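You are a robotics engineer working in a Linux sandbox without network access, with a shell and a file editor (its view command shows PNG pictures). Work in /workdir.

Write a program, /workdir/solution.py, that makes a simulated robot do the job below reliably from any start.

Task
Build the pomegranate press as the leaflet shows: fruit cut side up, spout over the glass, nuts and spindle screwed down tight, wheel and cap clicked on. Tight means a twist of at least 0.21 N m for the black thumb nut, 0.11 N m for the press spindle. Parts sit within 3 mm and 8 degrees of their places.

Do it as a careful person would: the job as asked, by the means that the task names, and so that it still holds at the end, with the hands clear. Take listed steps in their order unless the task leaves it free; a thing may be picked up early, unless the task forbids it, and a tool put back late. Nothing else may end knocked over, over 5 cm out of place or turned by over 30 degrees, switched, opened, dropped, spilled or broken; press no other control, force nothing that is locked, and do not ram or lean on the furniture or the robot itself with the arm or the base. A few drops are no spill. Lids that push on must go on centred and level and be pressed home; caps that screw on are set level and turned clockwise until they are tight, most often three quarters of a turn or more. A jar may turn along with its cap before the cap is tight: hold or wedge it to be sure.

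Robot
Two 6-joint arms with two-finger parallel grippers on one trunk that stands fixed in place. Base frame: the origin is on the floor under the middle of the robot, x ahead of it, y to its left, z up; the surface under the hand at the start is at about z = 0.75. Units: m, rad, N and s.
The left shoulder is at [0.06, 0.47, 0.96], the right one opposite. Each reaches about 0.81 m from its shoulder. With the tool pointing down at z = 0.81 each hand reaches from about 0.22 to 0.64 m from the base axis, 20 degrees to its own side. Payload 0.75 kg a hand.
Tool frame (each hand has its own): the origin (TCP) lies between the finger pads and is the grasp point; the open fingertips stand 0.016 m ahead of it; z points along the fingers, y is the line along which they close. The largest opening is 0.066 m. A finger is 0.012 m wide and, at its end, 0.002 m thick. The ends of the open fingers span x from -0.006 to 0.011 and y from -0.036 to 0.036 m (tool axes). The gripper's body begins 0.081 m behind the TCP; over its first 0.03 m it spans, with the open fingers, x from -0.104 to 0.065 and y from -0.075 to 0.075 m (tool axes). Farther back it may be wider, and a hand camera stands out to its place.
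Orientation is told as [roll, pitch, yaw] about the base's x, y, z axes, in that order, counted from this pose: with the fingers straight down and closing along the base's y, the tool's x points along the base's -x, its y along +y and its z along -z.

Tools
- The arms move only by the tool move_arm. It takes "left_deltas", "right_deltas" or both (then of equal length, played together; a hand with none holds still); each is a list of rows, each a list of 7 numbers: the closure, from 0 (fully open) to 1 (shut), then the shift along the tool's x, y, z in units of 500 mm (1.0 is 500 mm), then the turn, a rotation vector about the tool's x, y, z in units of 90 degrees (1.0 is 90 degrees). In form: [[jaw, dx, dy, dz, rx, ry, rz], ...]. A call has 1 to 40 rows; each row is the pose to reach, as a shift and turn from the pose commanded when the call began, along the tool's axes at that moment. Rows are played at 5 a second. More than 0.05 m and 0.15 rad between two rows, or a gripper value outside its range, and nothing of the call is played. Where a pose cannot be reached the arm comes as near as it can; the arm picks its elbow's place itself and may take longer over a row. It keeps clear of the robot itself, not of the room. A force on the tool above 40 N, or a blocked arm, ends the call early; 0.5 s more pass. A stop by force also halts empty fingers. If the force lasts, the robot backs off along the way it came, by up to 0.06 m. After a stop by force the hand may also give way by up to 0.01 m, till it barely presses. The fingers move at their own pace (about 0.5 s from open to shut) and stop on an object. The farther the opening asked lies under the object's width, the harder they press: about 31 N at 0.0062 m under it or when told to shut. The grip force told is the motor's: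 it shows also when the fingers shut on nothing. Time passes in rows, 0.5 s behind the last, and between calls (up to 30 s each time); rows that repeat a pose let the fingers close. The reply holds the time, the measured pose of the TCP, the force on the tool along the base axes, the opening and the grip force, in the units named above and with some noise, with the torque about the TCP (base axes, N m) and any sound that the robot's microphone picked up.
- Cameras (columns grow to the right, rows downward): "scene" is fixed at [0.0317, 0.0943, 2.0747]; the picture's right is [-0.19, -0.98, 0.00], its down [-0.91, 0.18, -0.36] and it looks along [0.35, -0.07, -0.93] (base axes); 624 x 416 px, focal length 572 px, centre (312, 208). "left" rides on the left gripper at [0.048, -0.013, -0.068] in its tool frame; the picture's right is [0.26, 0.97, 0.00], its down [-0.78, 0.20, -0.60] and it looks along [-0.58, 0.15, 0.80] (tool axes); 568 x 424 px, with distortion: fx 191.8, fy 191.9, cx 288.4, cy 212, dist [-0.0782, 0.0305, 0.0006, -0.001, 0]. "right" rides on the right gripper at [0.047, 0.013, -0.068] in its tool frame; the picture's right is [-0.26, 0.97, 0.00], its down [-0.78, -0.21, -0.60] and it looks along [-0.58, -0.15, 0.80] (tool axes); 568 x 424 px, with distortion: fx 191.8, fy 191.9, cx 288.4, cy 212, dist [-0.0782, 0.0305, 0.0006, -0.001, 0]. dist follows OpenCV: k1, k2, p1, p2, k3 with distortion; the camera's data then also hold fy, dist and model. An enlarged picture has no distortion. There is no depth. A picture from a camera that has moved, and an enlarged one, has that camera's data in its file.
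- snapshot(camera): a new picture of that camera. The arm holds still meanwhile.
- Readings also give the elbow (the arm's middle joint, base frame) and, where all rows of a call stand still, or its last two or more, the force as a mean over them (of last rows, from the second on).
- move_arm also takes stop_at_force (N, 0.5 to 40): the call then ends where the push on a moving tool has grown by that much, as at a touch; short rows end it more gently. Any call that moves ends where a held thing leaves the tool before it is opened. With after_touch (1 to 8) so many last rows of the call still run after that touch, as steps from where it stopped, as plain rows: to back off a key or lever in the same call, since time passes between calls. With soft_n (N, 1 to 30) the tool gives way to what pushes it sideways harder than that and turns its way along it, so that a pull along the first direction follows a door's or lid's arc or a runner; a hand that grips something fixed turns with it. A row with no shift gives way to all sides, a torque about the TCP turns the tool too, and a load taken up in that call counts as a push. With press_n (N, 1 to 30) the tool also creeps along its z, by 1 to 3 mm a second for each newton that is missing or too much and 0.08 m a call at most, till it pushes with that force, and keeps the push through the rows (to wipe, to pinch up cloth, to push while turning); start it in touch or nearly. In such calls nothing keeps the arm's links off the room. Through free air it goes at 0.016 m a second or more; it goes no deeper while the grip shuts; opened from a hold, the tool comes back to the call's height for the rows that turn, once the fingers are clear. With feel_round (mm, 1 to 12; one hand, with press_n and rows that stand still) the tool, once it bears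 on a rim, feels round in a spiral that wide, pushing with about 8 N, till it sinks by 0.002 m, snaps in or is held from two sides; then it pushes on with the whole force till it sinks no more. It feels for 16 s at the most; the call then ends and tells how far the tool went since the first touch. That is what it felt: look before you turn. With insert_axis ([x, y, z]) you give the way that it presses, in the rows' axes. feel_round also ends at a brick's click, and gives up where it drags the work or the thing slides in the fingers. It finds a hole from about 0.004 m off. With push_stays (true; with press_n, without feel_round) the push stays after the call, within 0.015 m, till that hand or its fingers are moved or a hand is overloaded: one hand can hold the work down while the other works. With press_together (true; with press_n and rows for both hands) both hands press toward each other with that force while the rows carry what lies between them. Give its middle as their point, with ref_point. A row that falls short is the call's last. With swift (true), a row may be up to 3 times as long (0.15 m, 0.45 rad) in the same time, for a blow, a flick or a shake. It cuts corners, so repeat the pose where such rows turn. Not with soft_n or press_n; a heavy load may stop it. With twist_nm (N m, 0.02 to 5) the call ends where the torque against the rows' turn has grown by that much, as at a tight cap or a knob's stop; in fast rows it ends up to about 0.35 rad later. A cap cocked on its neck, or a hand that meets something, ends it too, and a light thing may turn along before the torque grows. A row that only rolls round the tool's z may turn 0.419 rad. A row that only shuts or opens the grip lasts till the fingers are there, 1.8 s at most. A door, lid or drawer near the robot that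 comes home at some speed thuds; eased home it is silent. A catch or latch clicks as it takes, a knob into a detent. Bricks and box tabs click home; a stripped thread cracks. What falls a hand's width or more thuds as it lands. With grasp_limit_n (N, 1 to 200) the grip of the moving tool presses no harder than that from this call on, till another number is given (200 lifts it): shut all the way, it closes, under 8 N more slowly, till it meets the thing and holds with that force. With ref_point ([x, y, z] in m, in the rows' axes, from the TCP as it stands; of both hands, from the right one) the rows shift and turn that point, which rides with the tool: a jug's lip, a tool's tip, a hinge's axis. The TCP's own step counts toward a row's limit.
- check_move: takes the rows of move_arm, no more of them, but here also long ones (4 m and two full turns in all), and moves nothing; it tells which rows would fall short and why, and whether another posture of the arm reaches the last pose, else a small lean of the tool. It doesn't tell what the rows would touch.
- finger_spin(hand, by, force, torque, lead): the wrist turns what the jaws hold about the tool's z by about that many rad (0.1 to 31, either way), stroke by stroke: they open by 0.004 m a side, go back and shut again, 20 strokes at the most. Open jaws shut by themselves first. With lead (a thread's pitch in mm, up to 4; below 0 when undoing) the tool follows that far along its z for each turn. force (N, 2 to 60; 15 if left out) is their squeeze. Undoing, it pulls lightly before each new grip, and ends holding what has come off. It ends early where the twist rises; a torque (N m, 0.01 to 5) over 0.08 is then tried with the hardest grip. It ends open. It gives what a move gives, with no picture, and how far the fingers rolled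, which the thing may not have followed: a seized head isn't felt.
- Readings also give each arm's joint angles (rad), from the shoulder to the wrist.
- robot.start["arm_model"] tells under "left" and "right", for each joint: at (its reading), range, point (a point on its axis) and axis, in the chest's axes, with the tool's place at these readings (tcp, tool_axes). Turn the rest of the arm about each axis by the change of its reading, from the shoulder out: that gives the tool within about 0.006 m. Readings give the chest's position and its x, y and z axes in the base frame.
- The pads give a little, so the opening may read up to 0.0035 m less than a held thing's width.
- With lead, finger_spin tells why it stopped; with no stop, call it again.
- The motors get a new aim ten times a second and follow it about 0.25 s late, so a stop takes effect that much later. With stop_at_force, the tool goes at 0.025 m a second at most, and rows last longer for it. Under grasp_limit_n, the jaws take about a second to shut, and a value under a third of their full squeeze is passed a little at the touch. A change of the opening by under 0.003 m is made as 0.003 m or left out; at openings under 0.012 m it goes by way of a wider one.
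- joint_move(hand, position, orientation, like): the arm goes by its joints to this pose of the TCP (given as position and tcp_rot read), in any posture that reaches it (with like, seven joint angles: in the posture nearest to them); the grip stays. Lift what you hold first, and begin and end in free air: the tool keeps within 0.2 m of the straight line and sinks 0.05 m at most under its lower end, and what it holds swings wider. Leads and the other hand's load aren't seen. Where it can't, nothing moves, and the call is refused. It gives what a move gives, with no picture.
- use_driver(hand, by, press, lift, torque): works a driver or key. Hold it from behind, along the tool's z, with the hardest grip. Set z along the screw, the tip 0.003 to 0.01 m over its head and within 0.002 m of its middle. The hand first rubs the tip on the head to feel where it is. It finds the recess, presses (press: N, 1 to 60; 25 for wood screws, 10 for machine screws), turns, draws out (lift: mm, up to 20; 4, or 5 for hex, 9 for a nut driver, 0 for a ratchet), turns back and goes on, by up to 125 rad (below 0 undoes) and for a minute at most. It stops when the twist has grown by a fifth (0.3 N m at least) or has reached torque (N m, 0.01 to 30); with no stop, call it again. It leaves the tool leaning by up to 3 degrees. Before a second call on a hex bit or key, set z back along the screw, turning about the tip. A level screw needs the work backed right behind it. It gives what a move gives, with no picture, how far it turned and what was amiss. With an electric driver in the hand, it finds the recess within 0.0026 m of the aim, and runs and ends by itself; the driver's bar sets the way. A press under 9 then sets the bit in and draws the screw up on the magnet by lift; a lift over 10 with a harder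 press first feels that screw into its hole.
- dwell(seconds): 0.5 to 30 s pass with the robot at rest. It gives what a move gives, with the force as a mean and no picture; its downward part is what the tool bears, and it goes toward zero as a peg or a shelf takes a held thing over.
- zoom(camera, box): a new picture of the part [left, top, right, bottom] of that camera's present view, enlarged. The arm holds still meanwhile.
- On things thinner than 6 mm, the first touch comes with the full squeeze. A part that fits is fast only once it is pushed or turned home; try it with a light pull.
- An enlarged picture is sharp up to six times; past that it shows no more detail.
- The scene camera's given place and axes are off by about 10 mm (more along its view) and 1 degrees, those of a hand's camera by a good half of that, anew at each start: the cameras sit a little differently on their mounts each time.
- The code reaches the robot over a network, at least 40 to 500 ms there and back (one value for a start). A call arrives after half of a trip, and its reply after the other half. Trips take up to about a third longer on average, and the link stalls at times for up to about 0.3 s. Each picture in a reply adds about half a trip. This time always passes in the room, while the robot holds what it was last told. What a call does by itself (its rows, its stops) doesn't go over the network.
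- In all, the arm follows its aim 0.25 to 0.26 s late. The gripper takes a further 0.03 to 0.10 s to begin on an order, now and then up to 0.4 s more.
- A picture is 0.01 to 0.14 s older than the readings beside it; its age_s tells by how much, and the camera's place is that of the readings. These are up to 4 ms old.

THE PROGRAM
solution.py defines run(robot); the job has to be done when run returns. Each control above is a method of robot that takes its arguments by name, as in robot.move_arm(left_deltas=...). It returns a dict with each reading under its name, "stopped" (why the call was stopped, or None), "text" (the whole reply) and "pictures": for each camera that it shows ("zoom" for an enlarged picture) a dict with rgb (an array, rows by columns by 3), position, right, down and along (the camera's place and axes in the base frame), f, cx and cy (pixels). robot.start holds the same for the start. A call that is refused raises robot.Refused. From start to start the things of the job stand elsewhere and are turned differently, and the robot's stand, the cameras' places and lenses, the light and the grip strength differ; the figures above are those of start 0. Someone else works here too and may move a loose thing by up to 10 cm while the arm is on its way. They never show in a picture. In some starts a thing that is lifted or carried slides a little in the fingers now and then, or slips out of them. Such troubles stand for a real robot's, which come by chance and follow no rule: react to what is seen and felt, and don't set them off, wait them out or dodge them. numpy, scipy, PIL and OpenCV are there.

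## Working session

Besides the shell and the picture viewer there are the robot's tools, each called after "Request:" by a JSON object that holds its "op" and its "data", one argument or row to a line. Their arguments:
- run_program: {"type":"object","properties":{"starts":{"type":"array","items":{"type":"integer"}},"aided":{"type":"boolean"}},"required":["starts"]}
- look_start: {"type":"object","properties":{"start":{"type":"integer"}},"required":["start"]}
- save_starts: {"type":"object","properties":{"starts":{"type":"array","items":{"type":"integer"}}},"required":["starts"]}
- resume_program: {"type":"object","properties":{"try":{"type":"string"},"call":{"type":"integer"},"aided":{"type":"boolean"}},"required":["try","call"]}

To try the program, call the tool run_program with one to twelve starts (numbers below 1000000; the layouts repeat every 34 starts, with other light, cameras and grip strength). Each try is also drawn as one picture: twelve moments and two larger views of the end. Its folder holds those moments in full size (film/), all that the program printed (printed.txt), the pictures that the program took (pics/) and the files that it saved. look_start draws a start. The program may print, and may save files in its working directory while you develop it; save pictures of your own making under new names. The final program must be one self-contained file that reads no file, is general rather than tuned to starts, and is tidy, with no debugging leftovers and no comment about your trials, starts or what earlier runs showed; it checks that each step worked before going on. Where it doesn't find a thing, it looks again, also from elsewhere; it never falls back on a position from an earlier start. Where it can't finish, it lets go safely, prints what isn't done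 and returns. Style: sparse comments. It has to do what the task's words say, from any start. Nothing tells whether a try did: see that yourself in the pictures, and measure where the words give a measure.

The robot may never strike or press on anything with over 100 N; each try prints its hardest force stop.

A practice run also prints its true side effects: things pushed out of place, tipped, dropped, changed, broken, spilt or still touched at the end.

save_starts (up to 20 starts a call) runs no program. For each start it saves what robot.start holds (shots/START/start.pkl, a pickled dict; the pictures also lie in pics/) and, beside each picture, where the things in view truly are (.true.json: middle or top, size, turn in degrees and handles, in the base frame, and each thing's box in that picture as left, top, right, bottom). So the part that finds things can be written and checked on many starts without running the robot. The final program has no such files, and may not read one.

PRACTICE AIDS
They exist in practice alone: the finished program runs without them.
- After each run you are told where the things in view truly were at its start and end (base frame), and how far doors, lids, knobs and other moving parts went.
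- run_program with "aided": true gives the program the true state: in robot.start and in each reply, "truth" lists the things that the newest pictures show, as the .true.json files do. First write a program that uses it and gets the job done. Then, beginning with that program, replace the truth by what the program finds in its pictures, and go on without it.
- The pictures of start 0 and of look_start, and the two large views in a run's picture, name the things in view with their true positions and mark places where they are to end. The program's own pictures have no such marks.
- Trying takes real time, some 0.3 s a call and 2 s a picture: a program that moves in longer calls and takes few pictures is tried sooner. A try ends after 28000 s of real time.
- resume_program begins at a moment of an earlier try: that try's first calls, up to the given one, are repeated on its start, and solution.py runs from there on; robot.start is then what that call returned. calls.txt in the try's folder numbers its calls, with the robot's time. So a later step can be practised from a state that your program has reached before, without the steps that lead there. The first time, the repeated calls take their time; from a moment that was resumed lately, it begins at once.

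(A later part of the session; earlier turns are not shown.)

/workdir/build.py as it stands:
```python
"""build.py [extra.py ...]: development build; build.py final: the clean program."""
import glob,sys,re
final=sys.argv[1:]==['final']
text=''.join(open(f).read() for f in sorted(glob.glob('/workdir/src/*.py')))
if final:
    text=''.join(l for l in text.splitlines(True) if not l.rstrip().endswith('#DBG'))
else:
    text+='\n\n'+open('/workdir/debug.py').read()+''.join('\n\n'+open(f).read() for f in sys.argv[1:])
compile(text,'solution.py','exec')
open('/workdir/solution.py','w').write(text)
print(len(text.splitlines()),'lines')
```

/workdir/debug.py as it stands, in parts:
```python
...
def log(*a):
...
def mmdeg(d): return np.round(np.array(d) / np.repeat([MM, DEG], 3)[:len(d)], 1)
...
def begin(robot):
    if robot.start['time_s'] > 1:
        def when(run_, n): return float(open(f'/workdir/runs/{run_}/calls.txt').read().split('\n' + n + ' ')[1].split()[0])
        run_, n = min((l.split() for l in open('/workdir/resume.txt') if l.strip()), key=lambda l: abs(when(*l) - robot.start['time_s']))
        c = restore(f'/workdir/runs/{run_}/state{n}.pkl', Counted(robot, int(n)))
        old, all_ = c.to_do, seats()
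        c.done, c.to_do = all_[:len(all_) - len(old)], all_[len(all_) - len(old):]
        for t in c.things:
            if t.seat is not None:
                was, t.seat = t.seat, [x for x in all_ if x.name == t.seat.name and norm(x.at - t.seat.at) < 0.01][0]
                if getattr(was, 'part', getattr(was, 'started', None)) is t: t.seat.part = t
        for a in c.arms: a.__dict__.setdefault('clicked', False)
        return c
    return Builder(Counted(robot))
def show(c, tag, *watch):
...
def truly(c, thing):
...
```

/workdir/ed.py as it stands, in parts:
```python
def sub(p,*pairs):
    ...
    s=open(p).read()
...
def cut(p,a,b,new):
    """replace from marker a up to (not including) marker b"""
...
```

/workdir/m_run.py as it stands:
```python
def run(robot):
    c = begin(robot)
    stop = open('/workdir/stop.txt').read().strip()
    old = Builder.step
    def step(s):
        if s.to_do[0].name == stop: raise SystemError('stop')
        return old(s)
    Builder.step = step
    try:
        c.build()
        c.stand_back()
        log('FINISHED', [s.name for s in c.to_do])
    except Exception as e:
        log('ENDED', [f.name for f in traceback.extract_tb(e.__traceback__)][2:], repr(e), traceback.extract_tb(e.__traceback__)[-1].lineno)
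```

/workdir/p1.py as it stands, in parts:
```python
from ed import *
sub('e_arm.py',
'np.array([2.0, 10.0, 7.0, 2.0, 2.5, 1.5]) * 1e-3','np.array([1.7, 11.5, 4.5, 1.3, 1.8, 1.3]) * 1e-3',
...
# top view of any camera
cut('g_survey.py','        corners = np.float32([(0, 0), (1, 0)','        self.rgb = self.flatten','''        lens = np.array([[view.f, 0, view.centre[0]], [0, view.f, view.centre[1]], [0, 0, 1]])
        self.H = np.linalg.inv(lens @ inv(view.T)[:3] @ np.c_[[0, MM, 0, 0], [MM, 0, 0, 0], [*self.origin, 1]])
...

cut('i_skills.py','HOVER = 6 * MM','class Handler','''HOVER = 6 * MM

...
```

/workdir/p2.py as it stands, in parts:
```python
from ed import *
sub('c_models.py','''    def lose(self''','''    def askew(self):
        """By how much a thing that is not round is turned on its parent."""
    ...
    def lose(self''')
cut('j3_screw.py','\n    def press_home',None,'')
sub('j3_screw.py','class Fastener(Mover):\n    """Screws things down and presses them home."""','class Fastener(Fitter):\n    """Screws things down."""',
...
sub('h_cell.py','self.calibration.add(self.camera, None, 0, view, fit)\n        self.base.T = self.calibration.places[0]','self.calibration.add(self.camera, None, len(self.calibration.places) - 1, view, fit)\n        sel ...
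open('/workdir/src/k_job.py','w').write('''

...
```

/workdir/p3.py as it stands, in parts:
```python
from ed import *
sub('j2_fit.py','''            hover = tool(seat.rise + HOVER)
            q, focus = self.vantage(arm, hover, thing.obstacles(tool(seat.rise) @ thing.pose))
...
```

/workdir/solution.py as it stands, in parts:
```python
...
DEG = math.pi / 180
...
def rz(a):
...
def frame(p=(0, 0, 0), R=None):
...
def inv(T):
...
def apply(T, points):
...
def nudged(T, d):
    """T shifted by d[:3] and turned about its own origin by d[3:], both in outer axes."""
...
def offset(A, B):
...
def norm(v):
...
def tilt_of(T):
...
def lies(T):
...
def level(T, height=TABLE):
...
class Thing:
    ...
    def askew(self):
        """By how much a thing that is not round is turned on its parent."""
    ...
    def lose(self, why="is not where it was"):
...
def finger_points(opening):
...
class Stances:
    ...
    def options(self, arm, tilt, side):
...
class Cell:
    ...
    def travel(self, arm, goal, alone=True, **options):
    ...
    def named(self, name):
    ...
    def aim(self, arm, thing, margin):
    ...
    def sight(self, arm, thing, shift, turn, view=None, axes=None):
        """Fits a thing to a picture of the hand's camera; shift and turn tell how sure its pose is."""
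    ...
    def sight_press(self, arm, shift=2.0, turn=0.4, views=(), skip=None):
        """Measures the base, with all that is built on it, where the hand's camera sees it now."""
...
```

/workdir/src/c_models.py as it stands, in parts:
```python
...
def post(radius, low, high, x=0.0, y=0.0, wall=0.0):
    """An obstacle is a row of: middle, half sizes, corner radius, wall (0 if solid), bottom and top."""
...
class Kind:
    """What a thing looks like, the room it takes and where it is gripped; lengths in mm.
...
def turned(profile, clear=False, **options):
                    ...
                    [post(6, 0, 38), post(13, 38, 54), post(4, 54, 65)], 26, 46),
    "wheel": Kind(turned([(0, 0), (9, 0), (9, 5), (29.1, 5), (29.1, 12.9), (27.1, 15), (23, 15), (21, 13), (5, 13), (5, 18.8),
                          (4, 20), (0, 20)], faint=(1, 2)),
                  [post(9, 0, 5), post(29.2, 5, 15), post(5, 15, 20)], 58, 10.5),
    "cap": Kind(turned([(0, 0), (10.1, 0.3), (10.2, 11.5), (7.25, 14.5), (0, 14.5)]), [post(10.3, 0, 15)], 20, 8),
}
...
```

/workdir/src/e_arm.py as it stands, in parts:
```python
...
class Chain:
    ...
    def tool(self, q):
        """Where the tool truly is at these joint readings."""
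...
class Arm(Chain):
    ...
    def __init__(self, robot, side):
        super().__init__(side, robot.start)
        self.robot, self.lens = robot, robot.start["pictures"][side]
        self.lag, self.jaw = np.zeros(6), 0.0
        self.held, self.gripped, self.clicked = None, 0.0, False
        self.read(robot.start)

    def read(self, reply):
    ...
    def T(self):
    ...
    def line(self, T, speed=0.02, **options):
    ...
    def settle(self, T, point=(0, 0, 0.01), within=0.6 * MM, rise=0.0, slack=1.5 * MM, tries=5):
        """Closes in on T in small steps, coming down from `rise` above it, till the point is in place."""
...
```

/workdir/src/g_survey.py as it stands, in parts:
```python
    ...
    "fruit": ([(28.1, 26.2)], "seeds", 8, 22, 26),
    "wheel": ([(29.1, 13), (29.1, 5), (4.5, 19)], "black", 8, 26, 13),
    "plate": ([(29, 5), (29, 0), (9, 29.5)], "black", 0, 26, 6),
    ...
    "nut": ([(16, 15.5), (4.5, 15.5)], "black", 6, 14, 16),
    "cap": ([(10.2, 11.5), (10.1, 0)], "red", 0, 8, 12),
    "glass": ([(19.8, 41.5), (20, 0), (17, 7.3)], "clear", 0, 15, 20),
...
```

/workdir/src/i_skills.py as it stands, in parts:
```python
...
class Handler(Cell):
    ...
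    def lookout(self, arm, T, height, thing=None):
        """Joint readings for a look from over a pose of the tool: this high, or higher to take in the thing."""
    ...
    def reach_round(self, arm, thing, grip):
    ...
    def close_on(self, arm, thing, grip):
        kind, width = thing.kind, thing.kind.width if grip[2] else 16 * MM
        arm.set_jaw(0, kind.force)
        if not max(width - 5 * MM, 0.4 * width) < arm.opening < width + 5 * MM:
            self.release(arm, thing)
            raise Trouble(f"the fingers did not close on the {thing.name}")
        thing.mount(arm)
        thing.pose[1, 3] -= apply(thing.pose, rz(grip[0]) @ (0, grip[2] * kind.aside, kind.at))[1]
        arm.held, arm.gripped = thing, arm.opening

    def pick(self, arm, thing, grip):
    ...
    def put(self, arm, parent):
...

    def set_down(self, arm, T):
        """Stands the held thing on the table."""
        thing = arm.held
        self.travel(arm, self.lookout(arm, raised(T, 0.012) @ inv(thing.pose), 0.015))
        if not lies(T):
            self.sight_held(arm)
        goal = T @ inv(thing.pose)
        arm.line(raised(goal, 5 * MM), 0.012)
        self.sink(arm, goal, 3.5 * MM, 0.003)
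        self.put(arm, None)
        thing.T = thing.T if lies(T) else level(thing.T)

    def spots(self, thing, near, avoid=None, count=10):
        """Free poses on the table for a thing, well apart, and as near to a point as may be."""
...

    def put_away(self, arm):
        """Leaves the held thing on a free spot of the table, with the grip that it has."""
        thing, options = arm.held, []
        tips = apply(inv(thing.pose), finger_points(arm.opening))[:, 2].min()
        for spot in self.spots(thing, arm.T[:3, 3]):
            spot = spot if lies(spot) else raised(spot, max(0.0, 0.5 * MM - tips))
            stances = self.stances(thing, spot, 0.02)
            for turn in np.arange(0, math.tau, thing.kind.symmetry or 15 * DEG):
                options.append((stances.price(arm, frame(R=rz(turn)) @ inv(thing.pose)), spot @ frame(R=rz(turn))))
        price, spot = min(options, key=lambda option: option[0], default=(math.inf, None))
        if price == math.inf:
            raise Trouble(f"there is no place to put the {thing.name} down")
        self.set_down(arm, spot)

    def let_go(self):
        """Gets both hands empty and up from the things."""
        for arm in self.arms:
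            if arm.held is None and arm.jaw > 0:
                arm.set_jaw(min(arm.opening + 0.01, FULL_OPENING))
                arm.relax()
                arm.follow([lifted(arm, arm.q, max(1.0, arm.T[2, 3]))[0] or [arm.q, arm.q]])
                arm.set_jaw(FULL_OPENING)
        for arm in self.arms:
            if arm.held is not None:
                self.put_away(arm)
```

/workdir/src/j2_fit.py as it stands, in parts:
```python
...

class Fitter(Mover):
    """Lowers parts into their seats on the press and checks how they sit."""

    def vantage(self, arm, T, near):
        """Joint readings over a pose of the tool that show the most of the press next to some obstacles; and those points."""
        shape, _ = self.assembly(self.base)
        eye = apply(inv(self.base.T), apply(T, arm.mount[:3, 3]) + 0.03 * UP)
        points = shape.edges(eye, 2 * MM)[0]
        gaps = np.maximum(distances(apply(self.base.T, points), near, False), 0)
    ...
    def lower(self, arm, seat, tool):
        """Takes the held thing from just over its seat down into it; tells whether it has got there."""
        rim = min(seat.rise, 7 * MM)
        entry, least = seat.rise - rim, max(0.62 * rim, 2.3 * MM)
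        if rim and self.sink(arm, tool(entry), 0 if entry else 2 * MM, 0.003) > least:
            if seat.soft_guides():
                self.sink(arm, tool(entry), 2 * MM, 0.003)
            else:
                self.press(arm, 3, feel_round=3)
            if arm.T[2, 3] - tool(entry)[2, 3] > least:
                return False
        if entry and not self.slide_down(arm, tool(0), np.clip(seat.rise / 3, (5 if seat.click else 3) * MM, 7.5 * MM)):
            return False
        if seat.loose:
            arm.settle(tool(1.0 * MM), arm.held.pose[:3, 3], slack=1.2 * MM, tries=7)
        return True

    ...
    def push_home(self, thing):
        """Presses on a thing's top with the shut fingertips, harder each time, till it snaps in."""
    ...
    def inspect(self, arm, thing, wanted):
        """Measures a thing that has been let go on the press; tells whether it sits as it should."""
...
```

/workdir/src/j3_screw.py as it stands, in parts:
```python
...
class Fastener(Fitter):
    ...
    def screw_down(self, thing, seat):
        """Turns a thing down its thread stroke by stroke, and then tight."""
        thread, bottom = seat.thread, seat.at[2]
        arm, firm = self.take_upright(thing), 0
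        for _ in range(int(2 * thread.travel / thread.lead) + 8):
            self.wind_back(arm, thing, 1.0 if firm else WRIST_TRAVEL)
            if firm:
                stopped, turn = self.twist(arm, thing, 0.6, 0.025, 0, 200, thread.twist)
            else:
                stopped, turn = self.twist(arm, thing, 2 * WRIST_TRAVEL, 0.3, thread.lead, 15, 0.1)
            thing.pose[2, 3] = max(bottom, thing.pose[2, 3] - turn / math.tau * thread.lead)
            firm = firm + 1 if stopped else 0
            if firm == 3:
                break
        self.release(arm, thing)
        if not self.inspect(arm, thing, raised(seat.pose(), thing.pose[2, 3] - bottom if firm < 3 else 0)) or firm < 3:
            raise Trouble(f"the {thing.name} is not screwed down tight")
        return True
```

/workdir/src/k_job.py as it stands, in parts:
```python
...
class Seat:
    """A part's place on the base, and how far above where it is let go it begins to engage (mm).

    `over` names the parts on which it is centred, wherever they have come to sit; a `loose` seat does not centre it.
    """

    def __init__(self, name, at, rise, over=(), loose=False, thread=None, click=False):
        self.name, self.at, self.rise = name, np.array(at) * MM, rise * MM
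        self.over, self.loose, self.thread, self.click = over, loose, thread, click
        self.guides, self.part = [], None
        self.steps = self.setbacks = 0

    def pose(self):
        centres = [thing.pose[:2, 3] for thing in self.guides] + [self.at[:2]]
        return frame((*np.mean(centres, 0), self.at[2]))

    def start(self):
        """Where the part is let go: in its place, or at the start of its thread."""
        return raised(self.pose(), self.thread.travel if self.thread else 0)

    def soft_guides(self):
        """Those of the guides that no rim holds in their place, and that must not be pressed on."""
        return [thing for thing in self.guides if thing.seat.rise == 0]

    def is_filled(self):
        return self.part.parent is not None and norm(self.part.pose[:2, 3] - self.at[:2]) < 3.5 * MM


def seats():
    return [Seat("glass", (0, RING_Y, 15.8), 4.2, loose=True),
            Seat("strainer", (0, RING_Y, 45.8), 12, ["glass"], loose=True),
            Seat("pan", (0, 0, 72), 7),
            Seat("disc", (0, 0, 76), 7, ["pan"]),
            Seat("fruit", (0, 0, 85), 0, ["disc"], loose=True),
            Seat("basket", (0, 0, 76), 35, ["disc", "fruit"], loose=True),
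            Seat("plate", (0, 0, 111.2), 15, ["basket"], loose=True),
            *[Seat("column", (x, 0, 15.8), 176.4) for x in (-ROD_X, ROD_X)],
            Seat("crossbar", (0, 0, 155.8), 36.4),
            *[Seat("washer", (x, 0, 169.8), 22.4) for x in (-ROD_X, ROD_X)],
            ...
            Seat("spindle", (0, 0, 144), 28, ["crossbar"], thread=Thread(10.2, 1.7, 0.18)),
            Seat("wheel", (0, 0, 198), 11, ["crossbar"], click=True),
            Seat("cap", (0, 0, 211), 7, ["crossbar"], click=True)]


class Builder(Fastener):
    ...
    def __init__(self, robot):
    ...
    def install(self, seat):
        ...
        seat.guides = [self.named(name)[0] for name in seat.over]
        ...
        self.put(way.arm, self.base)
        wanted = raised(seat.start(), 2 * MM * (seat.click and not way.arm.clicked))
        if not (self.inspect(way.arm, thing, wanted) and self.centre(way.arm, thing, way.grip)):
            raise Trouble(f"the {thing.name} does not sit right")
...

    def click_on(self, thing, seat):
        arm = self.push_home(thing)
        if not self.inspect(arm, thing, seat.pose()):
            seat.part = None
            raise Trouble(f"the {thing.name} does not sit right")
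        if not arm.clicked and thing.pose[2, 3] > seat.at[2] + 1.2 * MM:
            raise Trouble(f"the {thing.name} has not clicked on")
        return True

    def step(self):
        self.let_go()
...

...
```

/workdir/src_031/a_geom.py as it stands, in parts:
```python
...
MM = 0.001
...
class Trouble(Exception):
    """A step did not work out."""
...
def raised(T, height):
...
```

```bash
cd /workdir && cat ed.py && python - <<'E'
from ed import *
sub('c_models.py','''Kind(turned([(0, 0), (10.1, 0.3), (10.2, 11.5), (7.25, 14.5), (0, 14.5)]), [post(10.3, 0, 15)], 20, 8)''',
'''Kind(turned([(0, 0), (10.45, 0.3), (10.55, 11.9), (7.5, 15), (0, 15)]), [post(10.6, 0, 15)], 21, 8)''',
'''(29.1, 5), (29.1, 12.9), (27.1, 15), (23, 15), (21, 13)''','''(29.35, 5), (29.35, 12.9), (27.3, 15), (23.2, 15), (21.2, 13)''',
'post(29.2, 5, 15)','post(29.4, 5, 15)')
sub('g_survey.py','([(10.2, 11.5), (10.1, 0)], "red"','([(10.5, 11.9), (10.4, 0)], "red"','([(29.1, 13), (29.1, 5), (4.5, 19)]','([(29.3, 13), (29.3, 5), (4.5, 19)]')
sub('k_job.py','''    def __init__(self, name, at, rise, over=(), loose=False, thread=None, click=False):
        self.name, self.at, self.rise = name, np.array(at) * MM, rise * MM
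        self.over, self.loose, self.thread, self.click = over, loose, thread, click
''','''    def __init__(self, name, at, rise, over=(), loose=False, thread=None, click=0):
        self.name, self.at, self.rise = name, np.array(at) * MM, rise * MM
        self.over, self.loose, self.thread, self.click = over, loose, thread, click * MM
''',
'''    `over` names the parts on which it is centred, wherever they have come to sit; a `loose` seat does not centre it.
''','''    `over` names the parts on which it is centred, wherever they have come to sit; a `loose` seat does not centre it.
    A part that clicks on rests `click` too high till it is pressed home.
''',
'''        """Where the part is let go: in its place, or at the start of its thread."""
        return raised(self.pose(), self.thread.travel if self.thread else 0)''',
'''        """Where the part is let go: in its place, at the start of its thread or on its catch."""
        return raised(self.pose(), self.thread.travel if self.thread else self.click)''',
'''Seat("wheel", (0, 0, 198), 11, ["crossbar"], click=True)''','''Seat("wheel", (0, 0, 198), 9, ["crossbar"], click=2)''',
'''Seat("cap", (0, 0, 211), 7, ["crossbar"], click=True)''','''Seat("cap", (0, 0, 211), 4.8, ["wheel"], click=2.2)''',
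'''        wanted = raised(seat.start(), 2 * MM * (seat.click and not way.arm.clicked))
''','''        wanted = seat.pose() if seat.click and way.arm.clicked else seat.start()
''',
'''        if not self.inspect(arm, thing, seat.pose()):
            seat.part = None
            raise Trouble(f"the {thing.name} does not sit right")
        if not arm.clicked and thing.pose[2, 3] > seat.at[2] + 1.2 * MM:
            raise Trouble(f"the {thing.name} has not clicked on")
''','''        if not self.inspect(arm, thing, raised(seat.pose(), 0 if arm.clicked else seat.click / 2)):
            seat.part = None
            raise Trouble(f"the {thing.name} does not sit right")
        if not arm.clicked and thing.seen_height > seat.at[2] + seat.click / 2:
            raise Trouble(f"the {thing.name} has not clicked on")
''')
sub('j2_fit.py','np.clip(seat.rise / 3, (5 if seat.click else 3) * MM, 7.5 * MM)','np.clip(seat.rise / 3, 3 * MM, 7.5 * MM)')
E
grep -n "seen_height\|def inspect" -A1 src/*.py | head
```

```text
def sub(p,*pairs):
    p='/workdir/src/'+p if not p.startswith('/') else p
    s=open(p).read()
    for a,b in zip(pairs[::2],pairs[1::2]):
        assert s.count(a)==1,(p,a,s.count(a))
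        s=s.replace(a,b)
    open(p,'w').write(s)
def cut(p,a,b,new):
    """replace from marker a up to (not including) marker b"""
    p='/workdir/src/'+p
    s=open(p).read(); assert s.count(a)==1,(p,a,s.count(a))
    i=s.index(a); j=len(s) if b is None else s.index(b,i+1)
    open(p,'w').write(s[:i]+new+s[j:])
src/j2_fit.py:118:    def inspect(self, arm, thing, wanted):
src/j2_fit.py-119-        """Measures a thing that has been let go on the press; tells whether it sits as it should."""
--
src/k_job.py:113:        if not arm.clicked and thing.seen_height > seat.at[2] + seat.click / 2:
src/k_job.py-114-            raise Trouble(f"the {thing.name} has not clicked on")
```

```bash
cd /workdir && python - <<'E'
from ed import *
cut('j2_fit.py','    def inspect(self, arm, thing, wanted):',None,'''    def inspect(self, arm, thing, wanted):
        """Measures a thing that has been let go on the press; tells how much higher than wanted it sits."""
        arm.line(arm.tool(self.lookout(arm, arm.T, 0.025, thing)))
        thing.pose = level(frame(wanted[:3, 3], thing.pose[:3, :3]), wanted[2, 3])
        view, turn = self.aim(arm, thing, 8 * MM), 3 if thing.kind.symmetry else 0.01
        self.sight_press(arm, views=[view], skip=thing)
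        fit = self.sight(arm, thing, [2, 2, 2], [1.5, 1.5, turn], view)
        if fit.score < 0.2:
            thing.lose("has not stayed in its place")
        thing.T = fit.T
        excess = thing.pose[2, 3] - wanted[2, 3] if tilt_of(thing.pose) < 5 * DEG else math.inf
        log(f"seen {thing.name} {mmdeg(offset(wanted, thing.pose))[:3]} tilt {tilt_of(thing.pose) / DEG:.1f}")  #DBG
        if abs(excess) < SEATED:
            thing.pose = level(thing.pose, wanted[2, 3])
            thing.T = self.sight(arm, thing, [1.5, 1.5, 0.3], [0.2, 0.2, turn], view).T
            thing.pose = level(thing.pose, wanted[2, 3])
        log(f"seated {thing.name} {excess * 1e3:.1f} yaw {thing.askew() / DEG:.1f} at {thing.pose[:3, 3] * 1e3} {truly(self, thing)}")  #DBG
        return excess

    def centre(self, arm, thing, grip):
        """Shifts and turns a thing that has play in its seat till it is in the middle; tells whether it sits well."""
        seat = thing.seat
        for _ in range(3):
            gap = seat.pose()[:2, 3] - thing.pose[:2, 3]
            if (norm(gap) < 1.3 * MM or not seat.loose) and abs(thing.askew()) < 3 * DEG:
                break
            goal = self.base.T @ nudged(thing.pose, np.r_[gap, 1.5 * MM, 0, 0, -thing.askew()])
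            self.reach_round(arm, thing, grip)
            self.close_on(arm, thing, grip)
            arm.settle(goal @ inv(thing.pose), thing.pose[:3, 3], slack=1.2 * MM, tries=7)
            self.put(arm, self.base)
            if abs(self.inspect(arm, thing, seat.start())) > SEATED:
                return False
        return norm(thing.pose[:2, 3] - seat.at[:2]) < (2.6 if seat.loose else 3.5) * MM and abs(thing.askew()) < 6 * DEG
''')
sub('j2_fit.py','''class Fitter(Mover):''','''SEATED = 2.8 * MM


class Fitter(Mover):''')
sub('j3_screw.py','''        if not self.inspect(arm, thing, raised(seat.pose(), thing.pose[2, 3] - bottom if firm < 3 else 0)) or firm < 3:
''','''        excess = self.inspect(arm, thing, raised(seat.pose(), thing.pose[2, 3] - bottom if firm < 3 else 0))
        if abs(excess) > SEATED or firm < 3:
''')
cut('k_job.py','        wanted = seat.pose() if','    def step(self):','''        clicked = bool(seat.click) and way.arm.clicked
        excess = self.inspect(way.arm, thing, seat.pose() if clicked else seat.start())
        if not clicked and (abs(excess) > SEATED or not self.centre(way.arm, thing, way.grip)):
            raise Trouble(f"the {thing.name} does not sit right")
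        seat.part = thing
        return clicked or not (seat.click or seat.thread)

    def click_on(self, thing, seat):
        arm = self.push_home(thing)
        excess = self.inspect(arm, thing, seat.pose())
        if not arm.clicked and excess > seat.click / 2:
            seat.part = thing if excess < seat.click + SEATED else None
            raise Trouble(f"the {thing.name} has not clicked on")
        return True

''')
sub('i_skills.py','''    def set_down(self, arm, T):
        """Stands the held thing on the table."""
        thing = arm.held
        self.travel(arm, self.lookout(arm, raised(T, 0.012) @ inv(thing.pose), 0.015))
        if not lies(T):
''','''    def set_down(self, arm, T, measure=True):
        """Stands the held thing on the table."""
        thing = arm.held
        self.travel(arm, self.lookout(arm, raised(T, 0.012) @ inv(thing.pose), 0.015))
        if measure and not lies(T):
''','''        arm.held, arm.gripped = thing, arm.opening
''','''        arm.held, arm.gripped, arm.as_taken = thing, arm.opening, thing.pose.copy()
''')
cut('i_skills.py','    def put_away(self, arm):','    def let_go(self):','''    def put_away(self, arm):
        """Leaves the held thing on a free spot; one that has rolled far in the fingers is left for the table to right."""
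        thing = arm.held
        for measure, pose in ((True, thing.pose), (False, arm.as_taken)):
            thing.pose, options = pose, []
            tips = apply(inv(pose), finger_points(arm.opening))[:, 2].min()
            for spot in self.spots(thing, arm.T[:3, 3]):
                spot = spot if lies(spot) else raised(spot, max(0.0, 0.5 * MM - tips))
                stances = self.stances(thing, spot, 0.02)
                for turn in np.arange(0, math.tau, thing.kind.symmetry or 15 * DEG):
                    options.append((stances.price(arm, frame(R=rz(turn)) @ inv(pose)), spot @ frame(R=rz(turn))))
            price, spot = min(options, key=lambda option: option[0], default=(math.inf, None))
            if price < math.inf:
                return self.set_down(arm, spot, measure)
        raise Trouble(f"there is no place to put the {thing.name} down")

''')
sub('e_arm.py','self.held, self.gripped, self.clicked = None, 0.0, False','self.held, self.as_taken, self.gripped, self.clicked = None, None, 0.0, False')
sub('/workdir/debug.py',"        for a in c.arms: a.__dict__.setdefault('clicked', False)\n","        for a in c.arms: a.__dict__.setdefault('clicked', False)\n        if c.to_do[0].name == 'cap': c.named('wheel')[0].pose[2, 3] = 0.198\n")
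E
echo "036_start0 1464
040_start0 1536" > resume.txt; python build.py m_run.py; python -c "import ast;ast.parse(open('solution.py').read())"; grep -n '^1536 \|^1537 ' runs/040_start0/calls.txt; head -3 runs/040_start0/calls.txt
```

```text
2557 lines
1536:1536 2081.5 s zoom
1537:1537 2086.7 s move_arm
1 4.8 s move_arm
2 7.1 s move_arm
3 11.5 s move_arm
```

Request:
{"op": "resume_program", "data": {
  "try": "036_start0",
  "call": 1464,
  "aided": true
}}

```text
start 0: the program ran to its end; ended at 2187 s after 149 calls; force stops 0; side effects: none; picture: runs/041_start0/film.png
truly, at the start (base frame, m): red press base middle [0.505, 0.005, 0.846], turned -95.0 degrees; small juice glass middle [0.382, 0.265, 0.771], turned 33.0 degrees; small steel strainer middle [0.345, -0.037, 0.761], turned 24.0 degrees; steel juice pan middle [0.503, 0.194, 0.76], turned -165.0 degrees; white drain disc middle [0.73, 0.274, 0.754], turned 107.0 degrees; pomegranate half middle [0.371, 0.162, 0.763], turned 133.0 degrees; perforated press basket middle [0.358, 0.353, 0.775], turned -76.0 degrees; black press plate middle [0.496, 0.364, 0.765], turned 66.0 degrees; red crossbar middle [0.399, -0.231, 0.763], turned -78.0 degrees; press column middle [0.527, -0.154, 0.83], turned -89.0 degrees; brass washer middle [0.474, -0.17, 0.77], turned -89.0 degrees; press column middle [0.528, -0.209, 0.83], turned -89.0 degrees; brass washer middle [0.475, -0.23, 0.77], turned -89.0 degrees; black thumb nut middle [0.609, -0.141, 0.758], turned -152.0 degrees; black thumb nut middle [0.312, -0.152, 0.758], turned 76.0 degrees; press spindle middle [0.618, -0.278, 0.762], turned 153.0 degrees
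truly, at the end (base frame, m): red press base middle [0.344, -0.023, 0.846], turned -91.0 degrees; small juice glass middle [0.289, -0.023, 0.787], turned 75.0 degrees; small steel strainer middle [0.29, -0.023, 0.806], turned -40.0 degrees; steel juice pan middle [0.356, -0.024, 0.832], turned -91.0 degrees; perforated press basket middle [0.372, -0.025, 0.851], turned -96.0 degrees; black press plate middle [0.374, -0.025, 0.877], turned 65.0 degrees; red crossbar middle [0.373, -0.023, 0.919], turned 89.0 degrees; press column middle [0.373, -0.095, 0.836], turned -90.0 degrees; brass washer middle [0.373, -0.095, 0.922], turned -90.0 degrees; press column middle [0.374, 0.049, 0.836], turned -150.0 degrees; black thumb nut middle [0.374, 0.049, 0.932], turned -122.0 degrees; black thumb nut middle [0.372, -0.095, 0.932], turned 63.0 degrees; black hand wheel middle [0.373, -0.023, 0.959], turned -35.0 degrees; red centre cap middle [0.373, -0.023, 0.97], turned 169.0 degrees
```

```bash
cd /workdir && ./L 041_start0 80; cat runs/041_start0/printed.txt
```

```text
  base 0.58 [0.  0.2 0.9 0.  0.1 0.3]
  rack 0.76 [-1.6 -0.8 -0.2 -0.  -0.   0.5]
plan wheel [(0.4, True)]
pick wheel right az 345 tilt -12 1
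  sight wheel score 0.74 n 435 surprise 0.3 [-2.7 -0.2 -0.2 -0.   0.   0. ]
settle 0 [ 0.   0.3 -0.   0.3 -0.2  0.1]
settle 1 [-0.7 -0.2 -0.4  0.2 -0.2 -0.2]
  vantage 0.53 [-22. -44.  15.]
  sight wheel score 0.71 n 472 surprise 0.3 [ 0.  -0.3  0.6  0.  -0.   0. ]
  sight press score 0.56 n 1884 surprise 0.1 [-0.1  0.2  0.4 -0.  -0.  -0. ]
settle 4 [ 0.3  0.2 -0.3  0.1 -0.2  0.1]
  probe over wheel thought [-0.1 -0.2] foot 210.8 TRUE [-0.5  0.5] foot 210 tilt 0 yaw 57.0 F [8.1 9.9 1.2]
  sink [-0.  -0.7  1.6 -0.  -0.  -0.1]
  sink [ 0.1 -0.4  0.2  0.1  0.  -0.1]
  sight press score 0.57 n 1350 surprise 0.4 [ 0.3  0.2  0.1  0.  -0.   0.2]
  sight wheel score 0.71 n 492 surprise 0.0 [-0.3 -0.   0.   0.1 -0.1 -0. ]
seen wheel [ 0.  -0.3  0. ] tilt 0.2
  sight wheel score 0.71 n 492 surprise 0.0 [-0. -0. -0.  0. -0. -0.]
seated wheel 0.0 yaw 0.0 at [ -0.2  -0.3 200. ] TRUE [-0.5  0.5] foot 200 tilt 0 yaw 57.0
=== checkpoint 1504 cpu 6 next wheel
  base 0.59 [-0.1 -0.2  1.1 -0.   0.1  0.1]
  rack 0.76 [-1.6 -0.8 -0.1 -0.  -0.   0.5]
  sight wheel score 0.68 n 470 surprise 0.1 [-0.   0.8  0.2 -0.  -0.1 -0. ]
settle 3 [-0.1  0.1 -0.7 -0.1  0.1 -0.1]
  press 10 at [ -0.5  -3.1 236.8] [ 3.7  5.7 12. ] 
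  press 16 at [ -0.3  -3.  236.5] [-0.3  0.  18.2] 
  press 22 at [ -0.1  -3.1 235.4] [-2.5 -4.4 24.8] heard: snap
settle 2 [ 0.8 -0.5  7.2  0.9 -0.4 -0.3]
  sight press score 0.51 n 1311 surprise 0.1 [ 0.1  0.3  0.1 -0.1  0.   0. ]
  sight wheel score 0.67 n 546 surprise 0.3 [-0.1  0.2  1.   0.2 -0.1  0. ]
seen wheel [-0.2 -0.1  1. ] tilt 0.2
  sight wheel score 0.66 n 544 surprise 8.7 [-0.1 -0.   0.9  0.   0.  -0. ]
seated wheel 1.0 yaw 0.0 at [ -0.4  -0.1 198. ] TRUE [-0.5  0.5] foot 198 tilt 0 yaw 56.0
=== checkpoint 1536 cpu 8 next cap
  base 0.57 [-0.2 -0.5  1.2  0.   0.1  0.1]
  rack 0.76 [-1.6 -0.8 -0.2 -0.  -0.   0.5]
plan cap [(2.9, True)]
pick cap left az 45 tilt -22 1
  sight cap score 0.90 n 167 surprise 1.2 [ 0.7  0.5  0.5 -0.3 -0.2 -0. ]
settle 2 [ 1.9 -1.6  2.5 -0.1 -0.2 -0.1]
settle 0 [-0.2 -0.5 -1.2 -0.3 -0.3 -0. ]
  vantage 0.80 [-0. 44. 15.]
  sight cap score 0.84 n 145 surprise 0.2 [ 0.2 -0.2  0.1 -0.5 -0.2 -0.1]
  sight press score 0.57 n 2407 surprise 3.2 [ 1.9 -1.   2.4 -0.3 -0.3  0.1]
settle 3 [-0.3 -0.4 -0.2 -0.1 -0.   0.1]
  probe over cap thought [-0.5  0.2] foot 219.7 TRUE [-0.5  1.5] foot 221 tilt 0 yaw -101.0 F [ 6.  -7.7  2.1]
  sink [-0.1  0.4  2.1 -0.3 -0.   0. ]
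  sight press score 0.64 n 1707 surprise 3.2 [-0.5 -0.1  2.2 -0.5 -0.2  0. ]
  sight cap score 0.90 n 156 surprise 0.1 [-0.1  0.4 -0.3  0.1 -0.3  0. ]
seen cap [-0.4 -0.1 -0.3] tilt 0.3
  sight cap score 0.90 n 156 surprise 0.6 [-0.  -0.  -0.2  0.  -0.1  0. ]
seated cap -0.3 yaw 0.0 at [ -0.5  -0.2 213.2] TRUE [-1.5  0.5] foot 214 tilt 0 yaw -101.0
=== checkpoint 1577 cpu 14 next cap
  base 0.55 [-1.2  0.6  0.7 -0.   0.1 -0.2]
  rack 0.76 [-1.6 -0.8 -0.1 -0.  -0.   0.5]
  sight cap score 0.86 n 165 surprise 1.0 [ 0.   0.2 -1.5  0.2  0.1  0. ]
settle 4 [ 0.3 -0.  -1.2  0.1 -0.1 -0.1]
  press 10 at [  2.4   0.2 241.8] [ 4.6  5.8 12.9] 
  press 16 at [  2.3   0.7 241.2] [ 0.4 -0.5 18.8] 
  press 22 at [  2.6   0.5 240.6] [-1.3 -3.  25.2] heard: snap
settle 2 [ 1.4 -1.3  7.   1.2 -0.8 -0.1]
  sight press score 0.61 n 1223 surprise 1.3 [-0.9  1.3  0.9  0.1 -0.1 -0.2]
  sight cap score 0.89 n 182 surprise 0.1 [ 0.   0.4  0.4 -0.3 -0.  -0. ]
seen cap [-0.4  0.   0.4] tilt 0.3
  sight cap score 0.89 n 184 surprise 1.8 [-0.   0.   0.3 -0.2 -0.  -0. ]
seated cap 0.4 yaw 0.0 at [ -0.7  -0.  211. ] TRUE [-0.5  0.5] foot 213 tilt 0 yaw -100.0
=== checkpoint 1610 cpu 17 next None
FINISHED []
```

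View /workdir/runs/041_start0/film.png

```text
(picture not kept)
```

```bash
cd /workdir && python - <<'E'
from ed import *
sub('k_job.py','Seat("cap", (0, 0, 211), 4.8, ["wheel"], click=2.2)','Seat("cap", (0, 0, 212.4), 4.8, ["wheel"], click=1.4)')
E
python build.py m_run.py; cp -r src src_041
cat > S <<'E'
#!/bin/bash
# S prefix: one summary per start
for d in $(ls -d /workdir/runs/$1_start* | sort -t t -k3 -n); do
echo "== $(basename $d) $(grep -E 'FINISHED|ENDED' $d/log.txt | cut -c1-230) $(grep '=== check' $d/log.txt | tail -1 | cut -c15-) stuck $(grep -c 'probe stuck' $d/log.txt)"
awk '/=== checkpoint/{n=$3; nx=$7} /^TROUBLE/{print "   after " n " (" nx "): " substr($0,9,110)}' $d/log.txt | head -${2:-9}
done
E
chmod +x S
```

```text
2557 lines
```

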